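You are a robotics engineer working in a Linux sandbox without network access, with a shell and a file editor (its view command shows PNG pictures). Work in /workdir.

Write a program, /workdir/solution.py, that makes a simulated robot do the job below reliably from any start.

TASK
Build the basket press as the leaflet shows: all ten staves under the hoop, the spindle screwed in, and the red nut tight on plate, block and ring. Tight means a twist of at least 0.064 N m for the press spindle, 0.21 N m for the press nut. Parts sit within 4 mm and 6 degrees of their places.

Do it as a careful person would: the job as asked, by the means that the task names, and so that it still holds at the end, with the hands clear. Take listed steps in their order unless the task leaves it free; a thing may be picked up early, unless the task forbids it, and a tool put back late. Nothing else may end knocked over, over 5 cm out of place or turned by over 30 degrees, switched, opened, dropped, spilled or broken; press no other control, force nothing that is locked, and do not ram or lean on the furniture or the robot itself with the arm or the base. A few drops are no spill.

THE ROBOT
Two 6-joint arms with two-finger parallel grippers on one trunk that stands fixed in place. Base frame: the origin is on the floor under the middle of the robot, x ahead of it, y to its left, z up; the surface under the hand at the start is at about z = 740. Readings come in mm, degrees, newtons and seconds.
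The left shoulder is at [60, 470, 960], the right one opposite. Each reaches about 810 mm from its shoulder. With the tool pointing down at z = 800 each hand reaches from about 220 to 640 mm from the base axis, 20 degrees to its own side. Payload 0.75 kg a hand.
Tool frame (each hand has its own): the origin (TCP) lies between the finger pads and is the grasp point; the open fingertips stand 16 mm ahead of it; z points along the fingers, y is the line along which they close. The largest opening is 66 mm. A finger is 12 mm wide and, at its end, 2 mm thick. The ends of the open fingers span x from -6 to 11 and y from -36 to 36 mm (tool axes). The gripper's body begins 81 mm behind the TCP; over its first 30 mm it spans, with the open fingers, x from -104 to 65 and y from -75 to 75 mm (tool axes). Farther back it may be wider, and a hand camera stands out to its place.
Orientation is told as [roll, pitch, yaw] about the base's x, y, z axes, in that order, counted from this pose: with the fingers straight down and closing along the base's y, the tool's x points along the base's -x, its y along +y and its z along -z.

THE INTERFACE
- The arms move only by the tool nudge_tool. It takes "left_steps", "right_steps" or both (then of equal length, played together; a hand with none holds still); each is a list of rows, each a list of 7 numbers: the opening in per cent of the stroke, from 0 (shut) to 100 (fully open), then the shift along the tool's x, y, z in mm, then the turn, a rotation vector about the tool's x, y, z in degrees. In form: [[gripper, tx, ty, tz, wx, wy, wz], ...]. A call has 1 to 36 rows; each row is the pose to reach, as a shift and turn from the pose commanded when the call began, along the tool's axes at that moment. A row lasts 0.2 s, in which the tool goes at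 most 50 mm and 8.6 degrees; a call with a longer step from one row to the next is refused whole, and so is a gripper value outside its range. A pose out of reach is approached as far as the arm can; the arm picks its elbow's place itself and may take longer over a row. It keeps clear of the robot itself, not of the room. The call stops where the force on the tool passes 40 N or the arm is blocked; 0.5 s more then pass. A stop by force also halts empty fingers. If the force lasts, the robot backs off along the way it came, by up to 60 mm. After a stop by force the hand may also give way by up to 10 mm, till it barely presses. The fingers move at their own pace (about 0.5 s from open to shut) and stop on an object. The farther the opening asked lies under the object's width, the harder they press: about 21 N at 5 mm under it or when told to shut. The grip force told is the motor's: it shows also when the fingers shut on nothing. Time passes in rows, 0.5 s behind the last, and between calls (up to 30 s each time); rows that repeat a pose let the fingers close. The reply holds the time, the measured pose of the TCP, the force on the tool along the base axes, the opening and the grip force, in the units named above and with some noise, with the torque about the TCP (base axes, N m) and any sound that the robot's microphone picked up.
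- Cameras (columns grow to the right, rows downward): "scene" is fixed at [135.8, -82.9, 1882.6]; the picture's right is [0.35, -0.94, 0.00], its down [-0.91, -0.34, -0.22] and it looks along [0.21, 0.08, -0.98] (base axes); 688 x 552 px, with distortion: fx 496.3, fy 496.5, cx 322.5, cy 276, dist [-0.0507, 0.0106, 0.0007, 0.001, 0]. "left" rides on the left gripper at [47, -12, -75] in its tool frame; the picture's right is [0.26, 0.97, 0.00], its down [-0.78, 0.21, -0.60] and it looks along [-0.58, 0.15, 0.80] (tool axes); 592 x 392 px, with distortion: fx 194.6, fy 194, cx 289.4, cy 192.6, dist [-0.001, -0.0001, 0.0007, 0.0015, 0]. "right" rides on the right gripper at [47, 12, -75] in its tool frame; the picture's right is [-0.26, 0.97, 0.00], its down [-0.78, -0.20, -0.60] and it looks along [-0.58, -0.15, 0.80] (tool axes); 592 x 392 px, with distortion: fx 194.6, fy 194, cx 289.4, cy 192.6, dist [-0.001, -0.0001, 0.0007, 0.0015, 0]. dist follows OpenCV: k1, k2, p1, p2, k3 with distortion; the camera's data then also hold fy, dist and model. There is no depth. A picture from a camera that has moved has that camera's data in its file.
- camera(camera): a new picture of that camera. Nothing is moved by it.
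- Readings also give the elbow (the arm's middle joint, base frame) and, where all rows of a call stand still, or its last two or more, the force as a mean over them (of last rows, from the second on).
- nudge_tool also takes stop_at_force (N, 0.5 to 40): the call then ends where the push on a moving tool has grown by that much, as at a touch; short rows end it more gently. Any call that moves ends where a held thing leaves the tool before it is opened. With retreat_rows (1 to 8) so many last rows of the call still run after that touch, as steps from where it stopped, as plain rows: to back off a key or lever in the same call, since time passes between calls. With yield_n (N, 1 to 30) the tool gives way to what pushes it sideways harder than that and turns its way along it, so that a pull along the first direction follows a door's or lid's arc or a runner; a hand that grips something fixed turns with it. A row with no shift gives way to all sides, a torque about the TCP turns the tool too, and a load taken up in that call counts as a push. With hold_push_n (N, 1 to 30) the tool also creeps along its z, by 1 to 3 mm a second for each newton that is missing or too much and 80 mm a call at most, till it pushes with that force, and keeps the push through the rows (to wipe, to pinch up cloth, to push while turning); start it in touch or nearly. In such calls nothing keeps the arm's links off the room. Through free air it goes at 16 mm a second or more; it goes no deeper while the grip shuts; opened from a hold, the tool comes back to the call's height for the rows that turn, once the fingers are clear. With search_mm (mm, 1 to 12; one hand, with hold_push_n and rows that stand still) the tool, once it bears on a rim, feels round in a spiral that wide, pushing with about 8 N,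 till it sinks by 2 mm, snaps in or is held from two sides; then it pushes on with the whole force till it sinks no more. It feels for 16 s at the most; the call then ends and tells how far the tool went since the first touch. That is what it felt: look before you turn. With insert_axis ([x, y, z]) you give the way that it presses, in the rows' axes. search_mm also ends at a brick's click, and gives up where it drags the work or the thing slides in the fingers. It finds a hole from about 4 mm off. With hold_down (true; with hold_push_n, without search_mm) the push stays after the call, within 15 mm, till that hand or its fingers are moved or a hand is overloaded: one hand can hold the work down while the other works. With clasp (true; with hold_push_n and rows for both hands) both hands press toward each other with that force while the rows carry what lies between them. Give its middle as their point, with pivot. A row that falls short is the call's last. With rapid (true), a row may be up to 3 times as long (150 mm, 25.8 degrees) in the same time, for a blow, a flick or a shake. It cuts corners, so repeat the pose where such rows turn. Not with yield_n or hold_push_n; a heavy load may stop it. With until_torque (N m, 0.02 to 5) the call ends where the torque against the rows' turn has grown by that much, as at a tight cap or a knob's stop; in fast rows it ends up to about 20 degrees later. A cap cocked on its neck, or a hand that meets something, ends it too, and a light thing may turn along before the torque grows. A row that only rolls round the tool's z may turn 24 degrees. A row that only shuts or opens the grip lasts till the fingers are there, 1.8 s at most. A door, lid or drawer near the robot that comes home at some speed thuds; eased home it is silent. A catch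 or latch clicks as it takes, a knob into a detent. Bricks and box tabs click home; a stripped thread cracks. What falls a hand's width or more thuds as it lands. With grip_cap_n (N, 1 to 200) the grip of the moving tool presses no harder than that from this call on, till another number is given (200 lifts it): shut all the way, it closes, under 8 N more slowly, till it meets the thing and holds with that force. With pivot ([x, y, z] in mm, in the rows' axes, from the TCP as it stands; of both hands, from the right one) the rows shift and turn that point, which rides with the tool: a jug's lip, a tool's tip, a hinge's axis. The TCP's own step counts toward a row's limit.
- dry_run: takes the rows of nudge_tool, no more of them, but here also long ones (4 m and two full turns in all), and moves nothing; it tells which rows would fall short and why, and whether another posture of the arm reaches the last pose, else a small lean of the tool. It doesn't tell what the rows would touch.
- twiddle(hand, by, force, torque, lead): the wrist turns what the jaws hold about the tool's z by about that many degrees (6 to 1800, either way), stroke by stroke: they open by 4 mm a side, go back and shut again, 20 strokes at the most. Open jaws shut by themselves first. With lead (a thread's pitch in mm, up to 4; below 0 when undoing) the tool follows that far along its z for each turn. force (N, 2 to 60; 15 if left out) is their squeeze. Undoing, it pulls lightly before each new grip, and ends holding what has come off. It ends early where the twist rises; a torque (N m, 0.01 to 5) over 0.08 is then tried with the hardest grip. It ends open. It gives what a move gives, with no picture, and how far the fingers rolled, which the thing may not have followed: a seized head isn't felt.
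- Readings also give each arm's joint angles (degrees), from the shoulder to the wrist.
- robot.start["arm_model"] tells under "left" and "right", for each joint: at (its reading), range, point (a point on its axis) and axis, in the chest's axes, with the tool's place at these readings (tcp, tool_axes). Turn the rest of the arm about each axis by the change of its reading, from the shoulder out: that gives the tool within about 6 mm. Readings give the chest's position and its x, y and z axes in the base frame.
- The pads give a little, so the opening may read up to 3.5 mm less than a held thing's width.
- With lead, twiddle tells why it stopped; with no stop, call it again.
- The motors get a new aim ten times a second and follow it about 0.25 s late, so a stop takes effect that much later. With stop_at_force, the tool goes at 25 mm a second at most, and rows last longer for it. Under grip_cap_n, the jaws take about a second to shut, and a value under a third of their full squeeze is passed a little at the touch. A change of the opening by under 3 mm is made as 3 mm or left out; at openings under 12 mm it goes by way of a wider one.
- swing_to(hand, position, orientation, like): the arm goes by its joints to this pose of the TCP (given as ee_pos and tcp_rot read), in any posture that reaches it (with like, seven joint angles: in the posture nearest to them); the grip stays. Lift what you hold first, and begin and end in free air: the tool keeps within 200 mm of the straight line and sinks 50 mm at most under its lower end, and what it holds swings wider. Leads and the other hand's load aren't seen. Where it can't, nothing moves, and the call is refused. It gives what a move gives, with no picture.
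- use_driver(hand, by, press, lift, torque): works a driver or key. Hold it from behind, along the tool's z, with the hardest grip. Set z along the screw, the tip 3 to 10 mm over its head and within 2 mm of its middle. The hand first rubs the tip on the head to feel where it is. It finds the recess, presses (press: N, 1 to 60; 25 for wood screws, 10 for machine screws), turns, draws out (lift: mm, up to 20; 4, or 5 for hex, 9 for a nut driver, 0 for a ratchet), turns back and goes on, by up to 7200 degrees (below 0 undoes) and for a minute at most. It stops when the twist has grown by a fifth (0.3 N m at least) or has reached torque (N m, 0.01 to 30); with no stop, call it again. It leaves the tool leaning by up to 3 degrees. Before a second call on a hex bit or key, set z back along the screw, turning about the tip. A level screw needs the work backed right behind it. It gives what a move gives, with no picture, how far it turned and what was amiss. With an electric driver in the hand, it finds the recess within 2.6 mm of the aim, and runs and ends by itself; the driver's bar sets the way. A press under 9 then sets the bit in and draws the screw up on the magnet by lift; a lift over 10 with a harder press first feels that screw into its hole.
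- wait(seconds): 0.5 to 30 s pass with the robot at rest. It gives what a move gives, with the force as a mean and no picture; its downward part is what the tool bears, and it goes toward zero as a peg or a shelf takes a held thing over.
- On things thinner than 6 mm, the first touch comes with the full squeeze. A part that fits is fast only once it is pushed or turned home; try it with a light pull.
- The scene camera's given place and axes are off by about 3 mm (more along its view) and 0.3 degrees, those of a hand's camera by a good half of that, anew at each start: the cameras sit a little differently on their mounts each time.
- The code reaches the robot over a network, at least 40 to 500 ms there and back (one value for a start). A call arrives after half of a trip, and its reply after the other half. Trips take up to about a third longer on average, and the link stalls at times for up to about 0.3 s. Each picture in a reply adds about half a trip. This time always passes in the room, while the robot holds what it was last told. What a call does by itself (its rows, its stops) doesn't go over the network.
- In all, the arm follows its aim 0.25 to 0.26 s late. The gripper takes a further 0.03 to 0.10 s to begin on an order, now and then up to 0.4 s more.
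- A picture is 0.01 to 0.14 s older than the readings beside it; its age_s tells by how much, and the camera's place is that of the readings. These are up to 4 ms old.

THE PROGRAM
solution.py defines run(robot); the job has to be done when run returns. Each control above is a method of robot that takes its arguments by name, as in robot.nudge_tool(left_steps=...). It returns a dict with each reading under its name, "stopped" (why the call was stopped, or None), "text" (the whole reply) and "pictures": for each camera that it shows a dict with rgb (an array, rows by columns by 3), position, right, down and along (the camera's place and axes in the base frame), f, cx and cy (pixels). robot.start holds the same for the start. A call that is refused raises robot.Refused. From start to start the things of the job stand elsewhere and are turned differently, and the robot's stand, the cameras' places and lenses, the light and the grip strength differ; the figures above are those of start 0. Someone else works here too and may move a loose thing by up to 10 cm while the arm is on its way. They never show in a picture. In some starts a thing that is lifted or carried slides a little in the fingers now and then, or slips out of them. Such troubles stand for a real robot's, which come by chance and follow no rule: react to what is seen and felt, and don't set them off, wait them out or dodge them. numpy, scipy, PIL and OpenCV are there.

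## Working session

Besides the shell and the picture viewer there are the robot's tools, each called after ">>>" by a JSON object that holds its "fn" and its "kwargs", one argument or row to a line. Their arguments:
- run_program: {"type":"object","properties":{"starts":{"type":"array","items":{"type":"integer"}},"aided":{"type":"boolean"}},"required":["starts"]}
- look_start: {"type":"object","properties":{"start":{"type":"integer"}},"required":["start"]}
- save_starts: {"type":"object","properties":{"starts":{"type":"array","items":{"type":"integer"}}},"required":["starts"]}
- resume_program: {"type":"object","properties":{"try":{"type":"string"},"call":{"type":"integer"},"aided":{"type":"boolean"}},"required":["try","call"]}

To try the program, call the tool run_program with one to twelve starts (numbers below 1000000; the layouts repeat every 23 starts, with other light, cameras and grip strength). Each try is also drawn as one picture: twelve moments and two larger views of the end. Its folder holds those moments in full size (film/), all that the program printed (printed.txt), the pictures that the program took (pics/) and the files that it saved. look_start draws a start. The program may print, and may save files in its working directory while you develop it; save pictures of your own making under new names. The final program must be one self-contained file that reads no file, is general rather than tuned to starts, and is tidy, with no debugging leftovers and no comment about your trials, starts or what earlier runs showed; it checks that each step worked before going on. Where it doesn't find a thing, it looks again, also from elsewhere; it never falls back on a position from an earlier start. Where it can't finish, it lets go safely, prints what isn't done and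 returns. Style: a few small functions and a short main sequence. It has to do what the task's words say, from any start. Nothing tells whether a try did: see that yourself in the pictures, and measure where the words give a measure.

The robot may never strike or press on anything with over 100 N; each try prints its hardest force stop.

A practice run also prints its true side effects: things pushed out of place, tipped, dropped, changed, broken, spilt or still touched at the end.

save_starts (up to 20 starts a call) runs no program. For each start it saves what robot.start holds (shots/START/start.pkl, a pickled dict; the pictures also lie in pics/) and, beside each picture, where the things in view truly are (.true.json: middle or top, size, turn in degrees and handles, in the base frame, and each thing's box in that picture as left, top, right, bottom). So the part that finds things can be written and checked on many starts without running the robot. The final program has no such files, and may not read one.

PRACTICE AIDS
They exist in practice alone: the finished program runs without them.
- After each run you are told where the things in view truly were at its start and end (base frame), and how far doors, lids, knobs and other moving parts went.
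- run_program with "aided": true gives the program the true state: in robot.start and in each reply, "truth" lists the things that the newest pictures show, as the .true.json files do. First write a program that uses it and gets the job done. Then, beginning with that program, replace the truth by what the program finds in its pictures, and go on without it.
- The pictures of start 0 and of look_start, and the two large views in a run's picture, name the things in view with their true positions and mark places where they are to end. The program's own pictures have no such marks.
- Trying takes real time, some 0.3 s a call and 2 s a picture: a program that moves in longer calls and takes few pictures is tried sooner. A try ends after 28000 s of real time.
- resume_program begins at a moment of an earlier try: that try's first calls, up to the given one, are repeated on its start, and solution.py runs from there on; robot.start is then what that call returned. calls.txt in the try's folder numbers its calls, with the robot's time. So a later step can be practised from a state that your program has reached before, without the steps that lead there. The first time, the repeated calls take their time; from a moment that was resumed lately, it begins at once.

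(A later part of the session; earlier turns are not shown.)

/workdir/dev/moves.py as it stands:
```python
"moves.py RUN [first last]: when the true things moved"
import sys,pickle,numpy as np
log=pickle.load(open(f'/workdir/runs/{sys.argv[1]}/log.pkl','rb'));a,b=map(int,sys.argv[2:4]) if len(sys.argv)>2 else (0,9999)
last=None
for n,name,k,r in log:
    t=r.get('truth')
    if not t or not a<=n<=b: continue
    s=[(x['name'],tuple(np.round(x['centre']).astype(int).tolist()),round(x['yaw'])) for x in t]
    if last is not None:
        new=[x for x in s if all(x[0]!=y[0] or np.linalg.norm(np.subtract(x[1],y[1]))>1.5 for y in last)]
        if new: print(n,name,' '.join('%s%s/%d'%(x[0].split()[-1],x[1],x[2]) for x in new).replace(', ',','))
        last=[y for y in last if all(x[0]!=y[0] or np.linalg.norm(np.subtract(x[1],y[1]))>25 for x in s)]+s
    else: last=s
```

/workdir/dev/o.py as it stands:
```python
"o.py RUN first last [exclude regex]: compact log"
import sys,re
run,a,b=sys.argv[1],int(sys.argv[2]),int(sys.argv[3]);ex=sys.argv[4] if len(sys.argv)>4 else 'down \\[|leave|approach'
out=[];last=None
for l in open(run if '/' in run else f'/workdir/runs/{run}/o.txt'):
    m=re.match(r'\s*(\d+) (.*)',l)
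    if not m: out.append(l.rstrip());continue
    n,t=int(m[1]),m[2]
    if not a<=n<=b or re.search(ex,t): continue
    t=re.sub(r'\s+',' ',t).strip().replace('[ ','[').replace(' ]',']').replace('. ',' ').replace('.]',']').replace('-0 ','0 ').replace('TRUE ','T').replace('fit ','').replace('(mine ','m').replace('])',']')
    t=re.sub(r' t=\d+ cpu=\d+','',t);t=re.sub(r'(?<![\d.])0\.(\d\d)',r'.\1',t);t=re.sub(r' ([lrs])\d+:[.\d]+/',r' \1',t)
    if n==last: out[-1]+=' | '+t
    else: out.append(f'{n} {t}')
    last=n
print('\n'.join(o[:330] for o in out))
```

```bash
cd /workdir; python3 dev/moves.py 034_start28 | grep -E "plate" | cut -c1-120; python3 dev/o.py 034_start28 40 415 | sed -E 's/leaflet [^|]*\|//; s/ yaw (-?[0-9]+) tilt / \1\//' | cut -c1-210 | head -90
```

```text
365 nudge_tool plate(677,-177,784)/-101
40 base 19 .63* .63 r452 | calibrated [51.5 19 122.1 -118.5 24.4 76.9] [-0.2 -2.8 0.1 0.7 0 0.1] | doubt [1.6 1.8 2.1] 50
43 base 19 .70* .71 r459 | calibrated [71.6 49.6 63.2 -60.2 66.2 -138.4] [3.7 -0.2 -0.5 0 0.2 0.4] | doubt [1.2 1.5 1.8] 50
46 base 19 .59* .60 r498 | calibrated [26.2 21.6 123.7 123.1 27.7 -83.5] [2.6 -0.4 -0.4 -0.1 0.1 0.3] | doubt [1.2 1.3 1.5] 50
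48 base 19 .69* .70 r582 | calibrated [24.1 20.7 112.3 97.8 24.7 122.5] [0.4 -1.4 0.6 0.2 -0.1 0.3]
49 STEP the first five staves | POCKET 0 | plan stave L9/w10/t50/z104/d0 to [636.6 18.4 782.2]
52 rack 11 .83* l593
54 rack 11 .85* l660
61 gripped 9.0 miss [-0.5 0.5 -0.1] [-0.6 -0.4 1.1]
64 stave 1 .85* l70 | in hand [-0.2 -0.6 0.7 -0.7 1.2 0.7] T[503 285 904] -81/1 m[-2.5 0.4 0.7]
66 base 1 .93* l65 | stave 1 .84* l70
72 base 1 .78* l118 r167 | stave 1 .82* l71 | stave 1 .50* .66* r33 | align [4.1 1.1 5.7 0.6 -1.6 0.9] T[640 17 860] -53/2 m[-1.2 -0.1 0.9]
77 base 1 .78* l131 r165 | stave 1 .82* l72 | stave 1 .47* .55 .66* r33 | align [0.6 1.9 -2.3 0.4 -2.3 2.2] T[636 21 853] -54/2 m[1.1 -0.2 -0.1]
83 base 1 .81* l133 r165 | stave 1 .86* l71 | stave 1 .59* .53 r33 | align [-5.4 -7.3 -0.7 -0.7 1.4 -1.7] T[634 19 854] -56/1 m[-5.1 -0.8 0.5]
88 base 1 .80* l125 r166 | stave 1 .83* l71 | stave 1 .53* .61 .76* r33 | align [4.9 4.2 -1 -0.3 0.5 1.3] T[642 18 856] -56/1 m[1.5 -0.9 -1.7]
93 base 1 .78* l135 r162 | stave 1 .83* l71 | stave 1 .72* .72 r34 | align [-4.7 -4.2 -4.2 -0.8 1.8 2.5] T[636 19 851] -55/3 m[-3.9 0.2 -0.1]
106 base 1 .80* l154 r164 | stave 1 .83* l66 | stave 1 .57* .61 r23 | height -0.6 owed 4.7 T[643 18 832] -55/2 m[-3.7 0.4 -0.4]
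111 base 1 .81* l125 r162 | stave 1 .77* l62 r32 | placed [0 -0.1 -1.2 0.4 0.1 -0.4] T[641 19 832] -55/0 m[-4.4 -0.6 -1] | plan stave R38/w30/t60/z99/d0 to seat
117 base 2 .85* r62
119 base 2 .86* r154
127 gripped 27.8 miss [3.3 0 1.1] [0.3 -1.7 -0.7]
132 stave 1 .83* r89 | in hand [2.2 0.6 2.3 0.3 -1 -0.8] T[621 -9 874] -55/2 m[-1.6 3.3 0.4]
134 rack 17 .87* r41 | stave 1 .94* r89
139 base 1 .85* r47 l161 | stave 1 .93* r89 | stave 1 .59* .57 l32 | align [0.4 -2.9 -4.5 -0.1 -0.1 0.5] T[647 -16 853] -90/0 m[-2 1.4 -2.2]
144 base 1 .81* r30 l163 | stave 1 .94* r91 | stave 1 .46* .56* l34 | align [1.6 4.8 -2.5 0.9 -0.3 0.3] T[651 -16 858] -90/0 m[0.9 0.4 -5.2]
149 base 1 .79* r33 l163 | stave 1 .85* r89 | stave 1 .47* .53 .82* l35 | align [0.8 8.4 1.7 2.2 -1.5 -3.1] T[646 -12 862] -90/1 m[8.5 -1.7 -5.1]
153 base 1 .79* r52 l164 | stave 1 .93* r90 | stave 1 .67* .70 l32 | align [-1.1 -7.5 0.8 -0.8 -1.6 -1.6] T[638 -11 859] -91/2 m[3.1 -0.8 -2.9]
158 base 1 .79* r43 l165 | stave 1 .93* r90 | stave 1 .58* .68* l33 | align [0.6 4.3 -2.3 1.9 -0.9 -1.2] T[645 -13 858] -90/1 m[5.5 -1.1 -5]
166 wiggled [-1.8 2.8 14.4 1.3 0.1 0.6] [-3.2 -3.7 6.3]
168 base 1 .81* r55 l160 | stave 1 .89* r91 | stave 1 .53* .59 .82* l28 | height 12.8 owed 9.5 T[644 -13 850] -89/2 m[10.1 -2.4 -4.9]
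173 base 1 .78* r54 l165 | stave 1 .95* r89 | stave 1 .55* .56 l34 | align [-0.5 -9.4 -0.9 -3 1.3 2.5] T[639 -15 857] -86/2 m[2 0.1 -2.7]
179 base 1 .72* r37 l166 | stave 1 .95* r88 | stave 1 .50* .50 .75* l35 | align [2.4 10.5 -3.9 2.5 -0.6 -3.6] T[646 -14 856] -89/1 m[10.2 -2.1 -4.7]
185 base 1 .82* r53 l166 | stave 1 .89* r90 | stave 1 .67* .64 l34 | align [2.2 -7.6 -1.9 -1.8 0 2.6] T[639 -16 857] -86/2 m[2.7 -0.6 -3.7]
190 base 1 .82* r51 l162 | stave 1 .95* r88 | stave 1 .62* .68 l32 | align [1.2 -1.1 -5.1 -1.1 1 3.2] T[646 -16 854] -86/1 m[1.7 -0.4 -3.8]
198 wiggled [-1.8 4.6 16.4 1.1 0.6 0.1] [-2.7 -4 6.5]
200 base 1 .81* r50 l164 | stave 1 .89* r91 | stave 1 .56* .59 l27 | height 15.5 owed 10.4 T[648 -14 850] -90/1 m[0.8 -0.9 -2.2]
205 base 1 .81* r49 l163 | stave 1 .92* r88 | stave 1 .47* .53 .78* l32 | align [0.6 8.2 -6.4 2.4 0.1 -3.8] T[648 -13 854] -90/1 m[5.9 -2 -5.2]
211 base 1 .79* r43 l167 | stave 1 .92* r90 | stave 1 .56* .59 l34 | align [-0.9 -4.5 2.2 -0.7 0.8 3] T[643 -14 862] -86/2 m[0.9 -0.2 -4.5]
217 base 1 .81* r48 l164 | stave 1 .94* r88 | stave 1 .55* .56 l34 | align [0.5 -3.3 -2.6 -0.8 -0.6 0.5] T[645 -15 856] -89/1 m[0.1 0.6 -3.4]
222 base 1 .78* r37 l167 | stave 1 .94* r89 | stave 1 .51* .61* l33 | align [0.3 2.6 -0.7 -0.4 -1 0.4] T[648 -13 859] -89/1 m[2.7 -0.8 -4.5]
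227 base 1 .81* r54 l161 | stave 1 .94* r89 | stave 1 .57* .58 l31 | align [1.3 -2.7 -7.1 -1.8 -1.1 0.1] T[645 -14 852] -89/2 m[1.7 -0.7 -3.9]
234 wiggled [-1.6 5.3 15.1 1.1 0.3 0.4] [-4 -4.7 6.7]
236 base 1 .80* r49 l165 | stave 1 .82* r91 | stave 1 .43* .53* .81* l27 | height 12.8 owed 10.5 T[648 -14 850] -85/2 m[10 -2.6 -5]
241 base 1 .80* r56 l165 | stave 1 .86* r90 | stave 1 .47* .55 .56* l34 | align [-0.6 -2 -2.8 -0.1 1 1.1] T[640 -13 857] -81/2 m[5.9 -1.7 -4.6]
249 wiggled [-2 2.8 14.3 1.4 0.1 0.6] [-3.3 -3.5 6.8]
251 base 1 .80* r57 l165 | stave 1 .88* r89 | stave 1 .47* .46 .67* l28 | height 13.1 owed 9.6 T[643 -13 850] -81/1 m[10.4 -2.6 -4.7]
256 base 1 .79* r62 l165 | stave 1 .82* r90 | stave 1 .53* .47 .61 l33 | align [-2 -14.6 -0.8 -4.3 0.4 1] T[638 -12 857] -81/2 m[-1.2 -0.8 -2.7]
262 base 1 .81* r52 l164 | stave 1 .92* r90 | stave 1 .53* .50 .57 l32 | align [0.8 -2.9 -5 0.9 0.2 0.2] T[645 -16 852] -82/1 m[-0.9 0.5 -1.8]
268 base 1 .81* r47 l165 | stave 1 .87* r90 | stave 1 .54* .49 .73* l32 | align [4.9 7.9 -5.9 1.8 -2.1 -2.1] T[648 -15 854] -82/1 m[6.1 -2.5 -4.7]
273 base 1 .79* r50 l167 | stave 1 .92* r90 | stave 1 .56* .56 l31 | align [0.7 -7.1 -1.2 -1.7 -1.8 -1.8] T[642 -12 859] -82/1 m[0.2 -1.6 -5.1]
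278 base 1 .79* r27 l167 | stave 1 .95* r90 | stave 1 .56* .61 l31 | align [1.5 2.3 2.7 -1.4 -1.2 -2] T[651 -13 861] -82/1 m[0.3 -2 -3.1]
288 wiggled [-0.6 4.4 13.7 1.2 0.5 0.3] [-3 -4.7 7.2]
290 base 1 .81* r53 l164 | stave 1 .89* r90 | stave 1 .39* .47 .55* l28 | height 15.4 owed 11.0 T[651 -14 847] -80/2 m[7.6 -2.7 0.5]
292 TROUBLE the stave does not go into its place
295 rack 17 .88* r52 | stave 1 .85* r91
299 base 1 .80* r48 l167 | stave 1 .86* r91 | stave 1 .51* .50 .62* l34 | align [5.3 0.9 -3.7 0.1 -2.2 -1.7] T[648 -17 857] -80/1 m[0.6 -0.9 -5.5]
305 base 1 .81* r48 l164 | stave 1 .80* r90 | stave 1 .53* .50 .49 l34 | align [-0.7 -6 -2.9 -2.4 0.6 1.2] T[647 -14 857] -78/2 m[-3.3 -0.2 -4.8]
311 base 1 .81* r41 l164 | stave 1 .82* r90 | stave 1 .51* .56 .56 l34 | align [0.6 -2.5 -3.7 -0.4 -0.5 0.1] T[648 -14 857] -80/3 m[-2.5 -0.6 -5.4]
316 base 1 .81* r36 l167 | stave 1 .85* r90 | stave 1 .49* .51 .54 l32 | align [2.2 -1 -2.5 -1.2 -0.7 -0.1] T[652 -15 858] -80/3 m[-4.3 -1 -5.3]
321 base 1 .82* r39 l164 | stave 1 .85* r90 | stave 1 .49* .51 .59* l32 | align [1.8 2.2 -3.9 -1.3 -1 -1.7] T[652 -14 857] -80/3 m[-1 -1.4 -5.7]
329 wiggled [-2 4.3 11.4 0.9 0.7 0.4] [-3.4 -3.4 7.2]
331 base 1 .83* r48 l163 | stave 1 .82* r90 | stave 1 .48* .58* l28 | height 10.5 owed 10.7 T[650 -14 848] -77/3 m[-0.3 0.4 -5.3]
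336 base 1 .80* r42 l165 | stave 1 .82* r89 | stave 1 .69* .59 l34 | align [0.5 3.4 -3.9 2.3 0.8 -0.3] T[651 -16 856] -78/4 m[-2 0.5 -4.7]
341 base 1 .79* r42 l167 | stave 1 .80* r90 | stave 1 .64* .64 l34 | align [1 0.3 -0.7 2.4 0 -0.3] T[648 -16 860] -78/3 m[-2.1 0.7 -5.6]
347 base 1 .79* r48 l169 | stave 1 .75* r90 | stave 1 .64* .45 l33 | align [3 -1.5 -2.4 0.1 -0.6 0.1] T[649 -18 858] -78/1 m[-2.9 1.1 -5.2]
352 base 1 .82* r50 l165 | stave 1 .77* r90 | stave 1 .64* .58 l33 | align [1.4 -1.2 -2.8 -0.2 -0.9 0] T[650 -16 857] -78/1 m[-3.3 1 -4.6]
366 stave 1 .15* .18 .36* r34
387 find stave [(.27, [566.0, -112.0], (.25, [786.0, -228.0], (.37, [882.0, 208.0], (.24, [812.0, -228.0]]
389 stave 1 .32* .32 .21 l14
409 find stave [(.31, [804.0, 206.0], (.31, [790.0, -228.0], (.27, [566.0, -112.0], (.33, [816.0, -228.0]]
411 stave 1 .17* .26* .26 r26
414 stave 1 .23* .25 .16 r33
415 END
```

```bash
cd /workdir; wc -l src/*.py; cat src/a_geometry.py src/b_models.py
```

```text
  222 src/a_geometry.py
   84 src/b_models.py
  327 src/c_vision.py
  172 src/d_robot.py
  239 src/e_plan.py
   56 src/e_travel.py
  143 src/f_survey.py
  339 src/g_handle.py
  140 src/h_screw.py
   84 src/i_main.py
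 1806 total
"""Builds the basket press: ten staves, hoop, spindle, plate, block, ring and nut.

Every part has a small solid model. A Kalman filter fits the models' edges to the
pictures and so learns both where things are and how each arm errs. A planner picks
hand, grip and path against the same models. Units: mm, radians, newtons.
"""
from collections import defaultdict, namedtuple
from contextlib import suppress
from functools import lru_cache
from itertools import islice, pairwise, product

import cv2
import numpy as np
from numpy import cos, pi, radians, sin
from numpy.linalg import norm
from scipy.fft import fft2, ifft2
from scipy.spatial import ConvexHull
from scipy.spatial.transform import Rotation

# ---------------------------------------------------------------- poses and kinematics

UP = np.array([0, 0, 1.])
DOWNWARD = np.diag([-1., 1, -1])
SHOULDER = {'left': np.array([60., 470, 960]), 'right': np.array([60., -470, 960])}
JOINT_SIGN = {'left': np.array([-1., 1, 1, -1, 1, -1]), 'right': np.ones(6)}
JOINT_AXIS = [2, 1, 1, 2, 1, 2]
JOINT_OFFSET = [(0, 0, 0), (0, 0, 0), (59.55, 0, 300), (0, 0, 200), (0, 0, 100), (0, 0, 105)]
JOINT_LOW, JOINT_HIGH = radians([-120, -80, 26, -150, 10, -162]), radians([120, 67, 160, 150, 120, 162])
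HAND_LENGTH = 199.75


def rot(axis, angle):
    c, s = cos(angle), sin(angle)
    return np.array([[[1, 0, 0], [0, c, -s], [0, s, c]], [[c, 0, s], [0, 1, 0], [-s, 0, c]],
                     [[c, -s, 0], [s, c, 0], [0, 0, 1]]][axis], float)


def pose(R=None, p=(0, 0, 0)):
    T = np.eye(4)
    T[:3, 3] = p
    if R is not None:
        T[:3, :3] = R
    return T


def flat(x, y, z, yaw=0.):
    return pose(rot(2, yaw), (x, y, z))


def twist(x):
    return pose(cv2.Rodrigues(np.array(x[3:], float))[0], x[:3])


def inv(T):
    return pose(T[:3, :3].T, -T[:3, :3].T @ T[:3, 3])


def tf(T, points):
    return np.asarray(points) @ T[:3, :3].T + T[:3, 3]


def shifted(T, by):
    return pose(T[:3, :3], T[:3, 3] + by)


def rotvec(R):
    return Rotation.from_matrix(R).as_rotvec()


def unit(v):
    return v / norm(v)


def heading(v):
    return np.arctan2(v[1], v[0])


def blend(A, B, s):
    turn = twist(np.r_[0, 0, 0, s * rotvec(A[:3, :3].T @ B[:3, :3])])
    return shifted(A @ turn, s * (B[:3, 3] - A[:3, 3]))


def leaning(azimuth, tilt, roll=0.):
    """Tool axes for fingers that lean by tilt from straight down toward azimuth."""
    return rot(2, azimuth) @ rot(1, -tilt) @ DOWNWARD @ rot(2, roll)


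def frames(side, q):
    """The six joint frames and, last, the tool frame."""
    out = [pose(p=SHOULDER[side])]
    for axis, offset, angle in zip(JOINT_AXIS, JOINT_OFFSET, q):
        out.append(out[-1] @ pose(rot(axis, angle), offset))
    return out[1:] + [out[-1] @ pose(p=(0, 0, HAND_LENGTH - 105))]


def fk(side, q):
    return frames(side, q)[-1]


def jacobian(side, q, point=None):
    chain = frames(side, q)
    point = chain[-1][:3, 3] if point is None else point
    axes = np.array([f[:3, a] for f, a in zip(chain, JOINT_AXIS)])
    return np.c_[np.cross(axes, point - np.array([f[:3, 3] for f in chain[:6]])), axes].T


def ik(side, T):
    """Joint angles for a tool pose, with elbow up and wrist bent forward; None if out of reach."""
    wrist = T[:3, 3] - HAND_LENGTH * T[:3, 2] - SHOULDER[side]
    upper, kink = norm(JOINT_OFFSET[2]), np.arctan2(JOINT_OFFSET[2][0], 300)
    c = (wrist @ wrist - upper ** 2 - 300 ** 2) / (600 * upper)
    if abs(c) > 1:
        return None
    bend = np.arccos(c)
    lift = np.arctan2(norm(wrist[:2]), wrist[2]) - np.arctan2(300 * sin(bend), upper + 300 * c) - kink
    M = (rot(2, heading(wrist)) @ rot(1, lift + bend + kink)).T @ T[:3, :3]
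    return np.array([heading(wrist), lift, bend + kink, heading(M[:, 2]), np.arccos(np.clip(M[2, 2], -1, 1)),
                     np.arctan2(M[2, 1], -M[2, 0])])


def gravity_load(side, q):
    """The torque of the arm's weight on each joint, in units of hand weight times metres."""
    chain = frames(side, q)
    load = np.zeros(6)
    for joints, centre, mass in ((2, chain[2][:3, 3], .87), (4, chain[4][:3, 3], 1.73), (6, tf(chain[5], (-21, 0, 0)), 1)):
        for j in range(joints):
            lever, axis = centre - chain[j][:3, 3], chain[j][:3, JOINT_AXIS[j]]
            load[j] += mass * (lever[0] * axis[1] - lever[1] * axis[0]) / 1000
    return load


# ---------------------------------------------------------------- solids

def line_points(a, b, spacing):
    return np.linspace(a, b, int(norm(np.subtract(b, a)) / spacing) + 2)


def circle_points(radius, z, n):
    a = np.linspace(0, 2 * pi, n + 1)
    return np.c_[radius * cos(a), radius * sin(a), np.full(n + 1, z)]


class Hull:
    """A convex solid. Its edges are polylines that may show in a picture."""

    def __init__(self, corners, edges=()):
        hull = ConvexHull(corners)
        self.planes, self.lines = np.unique(hull.equations.round(5), axis=0), list(edges)
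        ends = [hull.points[np.intersect1d(hull.simplices[i], hull.simplices[j])]
                for i, around in enumerate(hull.neighbors) for j in around
                if i < j and hull.equations[i, :3] @ hull.equations[j, :3] < .9999]
        self.cloud = np.vstack([line_points(a, b, 5) for a, b in ends])

    def distance(self, points):
        return (points @ self.planes[:, :3].T + self.planes[:, 3]).max(1)

    def hides(self, eye, points, pad):
        rate = (points - eye) @ self.planes[:, :3].T + 1e-9
        t = (pad - self.planes[:, :3] @ eye - self.planes[:, 3]) / rate
        return np.where(rate < 0, t, 0).max(1).clip(0) < np.where(rate > 0, t, 1).min(1).clip(None, 1)

    def edges(self, eye):
        return self.lines


def box(xs, ys, zs, bevel=None, T=np.eye(4)):
    """A box; with a bevel given, its edges are looked for in pictures, that far inside."""
    edges = []
    if bevel is not None:
        inner = tf(T, list(product(*[(a + bevel, b - bevel) for a, b in (xs, ys, zs)])))
        edges = [inner[[i, i + step]] for step in (1, 2, 4) for i in range(8) if not i & step]
    return Hull(tf(T, list(product(xs, ys, zs))), edges)


class Tube:
    """A cylinder along the z of T, with a bore. Rims are its circles (radius, z) that show."""

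    def __init__(self, radius, bottom, top, bore=0., rims=None, sides=True, T=np.eye(4)):
        self.radius, self.bottom, self.top, self.bore, self.sides = radius, bottom, top, bore, sides
        self.T, self.back = T, inv(T)
        radii = [radius, bore] if bore else [radius]
        self.rims = list(product(radii, (bottom, top))) if rims is None else rims
        levels = np.linspace(bottom, top, int((top - bottom) / 12) + 2)
        self.cloud = tf(T, np.vstack([circle_points(r, z, int(r) + 6) for r in radii for z in levels]))

    def distance(self, points):
        x, y, z = tf(self.back, points).T
        r = np.hypot(x, y)
        return np.max([r - self.radius, (self.bore or -1e3) - r, z - self.top, self.bottom - z], axis=0)

    def hides(self, eye, points, pad):
        eye = tf(self.back, eye)
        d = tf(self.back, points) - eye + 1e-9
        a, b = (d[:, :2] ** 2).sum(1), d[:, :2] @ eye[:2]
        root = np.sqrt((b * b - a * (eye[:2] @ eye[:2] - (self.radius + pad) ** 2)).clip(0))
        low, high = np.sort([(z - eye[2]) / d[:, 2] for z in (self.bottom - pad, self.top + pad)], axis=0)
        t0, t1 = np.maximum(low, (-b - root) / a).clip(0), np.minimum(high, (-b + root) / a).clip(None, 1)
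        widest = np.maximum(*[norm(eye[:2] + t[:, None] * d[:, :2], axis=1) for t in (t0, t1)])
        return (t0 < t1) & (widest > self.bore - pad)

    def edges(self, eye):
        eye = tf(self.back, eye)
        lines = [circle_points(r, z, 72) for r, z in self.rims]
        if self.sides and norm(eye[:2]) > self.radius:
            spread = np.arccos(self.radius / norm(eye[:2]))
            for a in heading(eye) + np.array([spread, -spread]):
                lines.append([(self.radius * cos(a), self.radius * sin(a), z) for z in (self.bottom, self.top)])
        return [tf(self.T, line) for line in lines]


class Body:
    """Solids that move as one."""

    def __init__(self, *solids):
        self.solids = solids
        self.cloud = np.vstack([s.cloud for s in solids])
        self.low, self.high = self.cloud.min(0), self.cloud.max(0)
        self.middle, self.radius = (self.low + self.high) / 2, norm(self.high - self.low) / 2

    def distance(self, points, limit):
        points = points[((points > self.low - limit) & (points < self.high + limit)).all(1)]
        return min(limit, *(s.distance(points).min() for s in self.solids)) if len(points) else limit
# ---------------------------------------------------------------- the parts (origin: middle of the foot)

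TABLE = 740.
FLOOR, COLLAR = 42., 60.          # heights above the table of the base's floor and of its pocket mouths
POCKET_RADIUS = 56.6
POCKETS = [flat(0, 0, 0, radians(a)) @ flat(POCKET_RADIUS, 0, FLOOR, pi / 2) for a in range(0, 360, 36)]
SLOTS = [flat(x, y, 10) for y in (-40, 40) for x in (-84, -42, 0, 42, 84)]


def outline(xs, ys, z, T=np.eye(4)):
    corners = tf(T, [(xs[0], ys[0], z), (xs[1], ys[0], z), (xs[1], ys[1], z), (xs[0], ys[1], z)])
    return [corners[[i - 1, i]] for i in range(4)]


def base_body():
    marks = outline((-85.5, -72.1), (-27.9, 27.9), FLOOR)
    for pocket in POCKETS:
        marks += outline((-15.07, 15.07), (-6.45, 6.45), COLLAR - FLOOR, pocket)
    return Body(Tube(92, 0, FLOOR, rims=[(5, FLOOR)], sides=False),
                Tube(100, 30, 58.5, 94.2, rims=[(100, 58.5), (94.2, 58.5)], sides=False),
                Tube(69, FLOOR, COLLAR, 47.5, rims=[], sides=False),
                Hull(list(product((-118, -90), (-5, 5), (33, 51))), marks),
                *[box((85, 110), (-13, 13), (0, 10), T=flat(0, 0, 0, radians(a))) for a in (0, 120, 240)])


def rack_body():
    dividers = [[(x + d, y - 5.8, 28), (x + d, y + 5.8, 28)] for x, d, y in product((-63, -21, 21, 63), (-6, 6), (-40, 40))]
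    return Body(Hull(list(product((-112, 112), (-65, 65), (0, 9))), dividers), box((-112, 112), (-65, 65), (0, 10), 0),
                *[box((-107.5, 107.5), (y - 4.1, y + 4.1), (10, 28), 0) for y in (-50, -30, 30, 50)])


def stave_body():
    loops = [outline((-14 + d, 14 - d), (-5 + d, 5 - d), z) for d, z in ((2.3, 0), (.15, 2.8), (.15, 97.2), (2.3, 100))]
    uprights = [np.array([low[0], high[0]]) for low, high in zip(loops[1], loops[2])]
    return Body(Hull(np.vstack(sum(loops, [])), sum(loops, uprights)))


def nut_body():
    across = pose(rot(1, pi / 2), (0, 0, 17.5))
    wings = [Tube(5, a, b, rims=[], T=across) for a, b in ((-40, -15), (15, 40))]
    balls = [Tube(7.3, a, b, rims=[], sides=False, T=across) for a, b in ((-53, -39), (39, 53))]
    return Body(Tube(15, 0, 26, 7, rims=[(14.7, .3), (15, 24.5), (13.6, 26), (7, 26)]), *wings, *balls)


def leaflet_body(left=208):
    face = np.array([(0, left, 0), (0, -208, 0), (145, -208, 265), (145, left, 265)])
    return Body(Hull(np.r_[face, face * (0, 1, 0) + (200, 0, 0)], [face[[i - 1, i]] for i in range(4)]))


BODIES = {
    'base': base_body(),
    'leaflet': leaflet_body(),
    'rack': rack_body(),
    'stave': stave_body(),
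    'hoop': Body(Tube(68.2, 0, 19, 64.5, rims=[(68.1, 0), (68.1, 19)]), Tube(68.2, 15, 19, 52.4, rims=[(52.4, 19)], sides=False)),
    'holder': Body(box((-31.5, 31.5), (-31.5, 31.5), (0, 6), 0), Tube(19.5, 6, 40, 8.5, rims=[(19.5, 6), (19.5, 40), (8.5, 40)])),
    'spindle': Body(Tube(4, 0, 9, rims=[(4, 0)]), Tube(6.85, 9, 72, rims=[(6.85, 9)]), Tube(6.6, 72, 142, rims=[]),
                    Tube(5, 142, 146, rims=[(4.5, 146)], sides=False)),
    'plate': Body(Tube(46, 0, 12, 7.5, rims=[(46, 0), (46, 12)]), Tube(20.8, 12, 88, 7.5, rims=[(20.8, 12), (20.8, 86), (18.8, 88), (7.3, 88)])),
    'block': Body(Tube(26, 0, 22, 7.6, rims=[(25.6, .3), (25.4, 21.6), (8.3, 21.6)])),
    'ring': Body(Tube(18, 0, 10, 7.8, rims=[(17.8, .2), (17.6, 9.8), (9.8, 10), (7.8, 1)])),
    'nut': nut_body(),
}

# ---------------------------------------------------------------- the robot's shape

PAD, TIP = (-4, 10), 16           # the ends of the fingers along the tool's x and z
FINGER = np.array([*product(PAD, (0, 2.5), [TIP + .5]), (21, 2, -38), (21, 19, -38), *product((-23, 24), (2, 26), [-57])])
PALM = Body(box((-28, 28), (-78, 78), (-102, -69)), box((-109, -25), (-27, 27), (-135, -77)),
            box((25, 69), (-34, 34), (-108, -68)), box((-32, 32), (-40, 40), (-225, -100)))
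FOREARM = Body(box((-32, 32), (-36, 36), (-20, 300)))
UPPER_ARM = Body(box((-35, 75), (-45, 45), (0, 330)))


@lru_cache(None)
def fingers(opening):
    knuckle = np.array(list(product((-25, 29), (2, 27), (-70, -48))))
    return Body(*[Hull((part + (0, opening / 2, 0)) * (1, s, 1)) for part in (FINGER, knuckle) for s in (1, -1)])


def arm_bodies(side, q, opening, tool=None):
    chain = frames(side, q)
    tool = chain[-1] if tool is None else tool
    return [(fingers(round(opening)), tool), (PALM, tool), (FOREARM, chain[2]), (UPPER_ARM, chain[1])]
```

```bash
cd /workdir; cat src/c_vision.py
```

```text
# ---------------------------------------------------------------- what is known, and how well

# How far things may be off: mm along x, y, z, and degrees about them.
ON_TABLE, IN_HAND = (2.5, 2.5, .1, .05, .05, 2), (1.2, .3, 1.2, .5, 1.5, .5)
IN_SEAT = defaultdict(lambda: (.4, .4, .1, .2, .2, .3), stave=(.3, .3, .1, .8, .3, .4), hoop=(2, 2, .1, .2, .2, .3))


def adjoint(T):
    """Turns a small motion given in the frame T into one about the base's origin."""
    R = T[:3, :3]
    return np.block([[R, np.cross(T[:3, 3], R.T).T], [np.zeros((3, 3)), R]])


class Belief:
    """Mean and covariance of all the small errors."""

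    def __init__(self):
        self.x, self.P = np.zeros(0), np.zeros((0, 0))

    def add(self, size):
        self.x, self.P = np.pad(self.x, (0, size)), np.pad(self.P, (0, size))
        return np.arange(len(self.x) - size, len(self.x))

    def fade(self, index, sigma, keep=0.):
        """Keeps only that share of what was known of these errors."""
        factor = np.ones(len(self.x))
        factor[index] = keep
        self.x, self.P = self.x * factor, self.P * np.outer(factor, factor)
        self.loosen(index, np.sqrt(1 - keep ** 2) * sigma)

    def loosen(self, index, sigma):
        self.P = self.P.copy()
        self.P[index, index] += np.square(sigma)


class Frame:
    """A pose that is known up to a small error, alone or riding on a parent."""

    def __init__(self, belief):
        self.belief, self.index = belief, belief.add(6)
        self.parent = self.pivot = self.rest = None

    def put(self, T, sigma, parent=None, pivot=None):
        """Sets the pose within the parent; sigma (mm, degrees) counts in the frame pivot."""
        self.parent, self.pivot = parent, T if pivot is None else pivot
        self.rest = inv(self.pivot) @ T
        self.belief.fade(self.index, np.r_[sigma[:3], radians(sigma[3:])])

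    def local(self):
        return self.pivot @ twist(self.belief.x[self.index]) @ self.rest

    def pose(self):
        return self.parent.pose() @ self.local() if self.parent else self.local()

    def motion(self):
        """How this frame moves with each error."""
        M = self.parent.motion() if self.parent else np.zeros((6, len(self.belief.x)))
        M[:, self.index] += adjoint(self.pose() @ inv(self.rest))
        return M


class Thing(Frame):
    """Something on the table, in a hand, or standing by its depth in a parent thing."""

    def __init__(self, belief, kind):
        super().__init__(belief)
        self.kind, self.body, self.depth = kind, BODIES[kind], 0.

    def loosen(self, scale):
        """Allows for its having moved a little in the ways that its support lets it."""
        sigma = IN_HAND if isinstance(self.parent, Linkage) else IN_SEAT[self.kind] if self.parent else ON_TABLE
        self.belief.loosen(self.index, scale * np.r_[sigma[:3], radians(sigma[3:])])


class Linkage:
    """Where a hand truly is: joints have offsets, bend under load and have play."""
    SIGMA = radians([.4, .5, .6, 1.2, 2, 1.5, .2, .3, 8, 8, 25, .4, .4, .4])
    STRAY = np.r_[.5, .5, .5, radians([.25, .25, .3])]

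    def __init__(self, belief, side, q):
        self.belief, self.side, self.q = belief, side, q
        self.index, self.stray = belief.add(14), belief.add(6)
        belief.fade(self.index, self.SIGMA)
        belief.fade(self.stray, self.STRAY)

    def note(self, q):
        self.belief.fade(self.stray, self.STRAY, np.exp(-norm(q - self.q) / .8))
        self.q = q

    def loosen(self, scale):
        """Allows for the hand having moved within the wrist's play."""
        self.belief.loosen(self.stray, scale * self.STRAY)

    def doubt(self, q):
        """How unsure the hand's place is at these readings."""
        A = (jacobian(self.side, q) * np.c_[[1, 1, 1, 100, 100, 100]]) @ self.basis(q)
        return np.trace(A @ self.belief.P[np.ix_(self.index, self.index)] @ A.T) ** .5

    def basis(self, q):
        load = gravity_load(self.side, q)
        return np.c_[np.eye(6), np.diag(load)[:, 1:], np.diag(np.tanh(load / [1, 1, 1, .01, .01, .004]))[:, 3:]]

    def pose(self, q=None):
        q, x = self.q if q is None else q, self.belief.x
        wrist = pose(p=(0, 0, -HAND_LENGTH))
        return fk(self.side, q + self.basis(q) @ x[self.index]) @ wrist @ twist(x[self.stray]) @ inv(wrist)

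    def motion(self):
        M = np.zeros((6, len(self.belief.x)))
        M[:, self.index] = jacobian(self.side, self.q, np.zeros(3)) @ self.basis(self.q)
        M[:, self.stray] = adjoint(self.pose() @ pose(p=(0, 0, -HAND_LENGTH)))
        return M

    def solve(self, T):
        """The joint readings at which the tool truly stands at T, or None."""
        q = ik(self.side, T @ inv(self.pose()) @ fk(self.side, self.q))
        q = ik(self.side, T) if q is None else q
        for _ in range(2):
            if q is not None:
                q = ik(self.side, T @ inv(self.pose(q)) @ fk(self.side, q))
        return q if q is not None and (q > JOINT_LOW).all() and (q < JOINT_HIGH).all() else None


# ---------------------------------------------------------------- pictures

def camera_pose(picture):
    axes = np.array([picture['right'], picture['down'], picture['along']]).T
    return pose(Rotation.from_matrix(axes).as_matrix(), picture['position'])


Fit = namedtuple('Fit', 'share count surprise uv normal offset found owner')


class View:
    """One picture, with the frame of its camera, the things about, and each arm's joints and opening."""

    def __init__(self, picture, camera, things, stances):
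        self.picture, self.camera, self.things, self.stances = picture, camera, things, stances
        self.last, self.tag = None, picture.get('tag', ('s', 0))  #dbg
        self.image = cv2.GaussianBlur(picture['rgb'].astype(np.float32), (0, 0), .6)

    def eye(self):
        link = self.camera.parent
        return link.pose(self.stances[link][0]) @ self.camera.local() if link else self.camera.pose()

    def occluders(self):
        found = [(thing.body, thing.pose(), thing) for thing in self.things]
        for link, (q, opening) in self.stances.items():
            bodies = arm_bodies(link.side, q, opening, link.pose(q))
            found += [(body, T, link) for body, T in bodies[:1 if link is self.camera.parent else None]]
        return found

    def project(self, points, C):
        p, local = self.picture, tf(inv(C), points)
        x, y = (np.where(local[..., 2] > 1, local[..., i] / np.maximum(local[..., 2], 1), 9) for i in (0, 1))
        k1, k2, p1, p2, _ = p['dist']
        r = np.minimum(x * x + y * y, 4)
        radial = 1 + k1 * r + k2 * r * r
        return np.stack([p['f'] * (x * radial + 2 * p1 * x * y + p2 * (r + 2 * x * x)) + p['cx'],
                         p['fy'] * (y * radial + p1 * (r + 2 * y * y) + 2 * p2 * x * y) + p['cy']], -1)

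    def inside(self, uv, margin=3):
        return ((uv > margin) & (uv < np.array(self.image.shape[1::-1]) - 1 - margin)).all(-1)

    def sample(self, uv, image=None):
        maps = uv.reshape(len(uv), -1, 2).astype(np.float32)
        image = self.image if image is None else image
        return cv2.remap(image, maps, None, cv2.INTER_CUBIC, borderMode=cv2.BORDER_REPLICATE).reshape(*uv.shape[:-1], -1)

    def pieces(self, body, T, C, length=7):
        """Short pieces of the edges that the body doesn't hide itself: three points each, in its frame."""
        eye, out = tf(inv(T), C[:3, 3]), [np.zeros((0, 3, 3))]
        for line in (line for solid in body.solids for line in solid.edges(eye)):
            line = np.linspace(*line, 13) if len(line) == 2 else line
            uv = self.project(tf(T, line), C)
            shown = self.inside(uv, -60)
            run = np.cumsum([0, *norm(np.diff(uv, axis=0), axis=1) * (shown[1:] & shown[:-1])])
            if run[-1] > 2:
                n = int(np.clip(run[-1] / length + .5, 1, 60))
                at = (np.arange(n)[:, None] + .5) / n * run[-1] + np.array([-.28, 0, .28]) * min(run[-1] / n, 10)
                out.append(np.stack([np.interp(at, run, line[:, i]) for i in range(3)], -1))
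        out = np.vstack(out)
        return out[~np.any([s.hides(eye, out[:, 1], -.6) for s in body.solids], axis=0)]

    def in_sight(self, points, C, screens):
        eye, seen = C[:3, 3], self.inside(self.project(points, C))
        for body, T, owner in screens:
            ray, to = points - eye, tf(T, body.middle) - eye
            along = (ray @ to / (ray * ray).sum(1)).clip(0, 1)
            near = seen & (norm(along[:, None] * ray - to, axis=1) < body.radius + 2)
            if near.any():
                pad = .8 if isinstance(owner, Linkage) else -.3
                hidden = [s.hides(tf(inv(T), eye), tf(inv(T), points[near]), pad) for s in body.solids]
                seen[near] = ~np.any(hidden, axis=0)
        return seen

    def visible(self, thing, C, screens):
        """The middles and the pixels of the thing's pieces that nothing hides."""
        T = thing.pose()
        points = tf(T, self.pieces(thing.body, T, C))
        uv = self.project(points, C)
        length = norm(uv[:, 2] - uv[:, 0], axis=1)
        keep = self.in_sight(points[:, 1], C, [s for s in screens if s[2] is not thing]) & (length < 10)
        return points[keep, 1], uv[keep]

    def edgelets(self, things):
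        """Pixels, normals, sensitivity to every error, scale (px per mm) and owner of the visible pieces."""
        C, moved, screens, out = self.camera.pose(), self.camera.motion(), self.occluders(), []
        for k, thing in enumerate(things):
            middle, uv = self.visible(thing, C, screens)
            normal = (uv[:, 2] - uv[:, 0])[:, ::-1] * [1, -1]
            normal /= norm(normal, axis=1, keepdims=True)
            pull = ((self.project(middle[:, None] + .01 * np.eye(3), C) - uv[:, 1:2]) * normal[:, None]).sum(2) / .01
            H = np.c_[pull, np.cross(middle, pull)] @ (thing.motion() - moved)
            out.append((uv, normal, H, norm(pull, axis=1), np.full(len(uv), k)))
        return [np.concatenate(column) for column in zip(*out)]

    def contrast(self, uv, normal, reach):
        """Offsets across each piece, and the colour step there as a multiple of the least that counts."""
        s = np.arange(-reach - .5, reach + .6, .5)
        colour = self.sample(uv[:, :, None] + s[:, None] * normal[:, None, None]).mean(1)
        return s[1:-1], norm(colour[:, 2:] - colour[:, :-2], axis=2) / (3 + .025 * colour[:, 1:-1].mean(2))

    def search(self, uv, normal, A, rng):
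        """The errors, in units of sigma, under which the most pieces fall on edges."""
        power, V = np.linalg.eigh(A.T @ A / len(A))
        wide = power > max([.06, *power[-9:-8]])
        if not wide.any():
            return np.zeros(A.shape[1])
        B, V = A @ V[:, wide], V[:, wide].T
        reach = int(np.clip(3.5 * np.percentile(norm(B, axis=1), 90), 3, 40))
        step = self.contrast(uv, normal, reach)[1]
        step = step / (step + 2.5)
        step = (step - cv2.blur(step, (17, 1))).astype(np.float32)
        rows, pixel = np.arange(len(A)), 1 / np.sqrt(power[wide])
        swarm = np.r_[np.zeros((1, len(V))), rng.normal(size=(2500, len(V))) * 1.3]
        for blur, kept in ((1.2, 60), (1, 30), (.7, 15), (.4, 8), (.2, 1)):
            at = np.rint(2 * (swarm @ B.T + reach)).astype(int).clip(0, 4 * reach)
            score = cv2.GaussianBlur(step, (11, 1), 2 * blur)[rows, at].sum(1) - .2 * (swarm ** 2).sum(1)
            best = swarm[np.argsort(-score)[:kept]]
            jitter = np.minimum(pixel * 1.2 * blur, .5)
            swarm = np.r_[best, best[rng.integers(kept, size=700)] + rng.normal(size=(700, len(V))) * jitter]
        return best[0] @ V

    def peaks(self, uv, normal):
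        """For each piece the offset and strength of the nearest edge."""
        s, step = self.contrast(uv, normal, 3)
        before, here, after = step[:, :-2], step[:, 1:-1], step[:, 2:]
        merit = np.where((here >= before) & (here > after), np.sqrt(here) * np.exp(-s[1:-1] ** 2 / 3), 0)
        rows, i = np.arange(len(uv)), merit.argmax(1)
        a, b, c = before[rows, i], here[rows, i], after[rows, i]
        return s[i + 1] + (.25 * (c - a) / np.maximum(2 * b - a - c, 1e-6)).clip(-.3, .3), b * (merit[rows, i] > 0)

    def fit(self, things, least=.5, commit=True):
        """Fits the things' edges. Returns the share of them found, and learns from them if that is enough."""
        link = self.camera.parent
        if link is None:
            return self.adjust(things, least, commit)
        now = link.q
        link.note(self.stances[link][0])
        share = self.adjust(things, least, commit)
        link.note(now)
        return share

    def adjust(self, things, least, commit):
        belief = self.camera.belief
        self.last = None  #dbg
        start, rng = belief.x, np.random.default_rng(0)
        uv, normal, H, scale, owner = self.edgelets(things)
        if len(uv) < 6:
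            return None
        used = np.flatnonzero(abs(H).max(0) > 1e-6)
        values, vectors = np.linalg.eigh(belief.P[np.ix_(used, used)] * np.outer(*[abs(H[:, used]).max(0)] * 2))
        vectors, values = vectors[:, values > 1e-6], values[values > 1e-6]
        root = belief.P[:, used] @ (abs(H[:, used]).max(0)[:, None] * vectors / np.sqrt(values))
        z = self.search(uv, normal, H @ root, rng)
        for _ in range(3):
            belief.x = start + root @ z
            uv, normal, H, scale, owner = self.edgelets(things)
            if len(uv) < 6:
                belief.x = start
                return None
            offset, strength = self.peaks(uv, normal)
            A, left, spread = H @ root, offset, np.hypot(.3, .2 * scale)
            wanted = offset + A @ z
            for _ in range(4):
                weight = strength ** 2 / (strength ** 2 + 3) / (1 + (left / (1.5 * spread)) ** 2) ** 2 / (1.5 * spread) ** 2
                information = np.eye(len(z)) + A.T @ (weight[:, None] * A)
                z = np.linalg.solve(information, A.T @ (weight * wanted))
                left = wanted - A @ z
        found = (strength > 1) & (abs(left) < 2 * spread)
        self.last = Fit(found.mean(), found.sum(), norm(z), uv[:, 1], normal, offset, found, owner)
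        belief.x = start
        if found.mean() >= least and commit:
            belief.x = start + root @ z
            belief.P = belief.P - root @ (np.eye(len(z)) - np.linalg.inv(information)) @ root.T
        return found.mean()


def fit_all(views, things, least=.5):
    """Fits the things in several pictures, the clearest first. Returns the share of their edges found."""
    if len(views) > 2:
        trials = [(view.last.count * share ** 3, view) for view in views if (share := view.fit(things, commit=False))]
        views = [view for _, view in sorted(trials, key=lambda trial: -trial[0])]
    found = [view.last.found for view in views if view.fit(things, least) is not None]
    return sum(map(sum, found)) / (sum(map(len, found)) + 5)


def refit(views, things, loose):
    """As fit_all, but takes the loose frames to have moved where that explains clearly more edges."""
    belief, best = things[0].belief, (-1,)
    x, P = belief.x, belief.P
    tried = []  #dbg
    for scale in (0, 2, 5) if loose else (0,):
        belief.x, belief.P = x, P
        for frame in loose:
            frame.loosen(scale)
        share = fit_all(views, things)
        tried.append('%.2f' % share)  #dbg
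        if share > best[0] + .08:
            best = share, belief.x, belief.P
            tried[-1] += '*'  #dbg
        if best[0] > (.55 if scale else .72):
            break
    share, belief.x, belief.P = best
    say('    fit', things[0].kind, len(things), *tried, *[v.last and '%s%d:%.2f/%d' % (v.tag[0][0], v.tag[1], v.last.share, len(v.last.found)) for v in views])  #dbg
    return share
```

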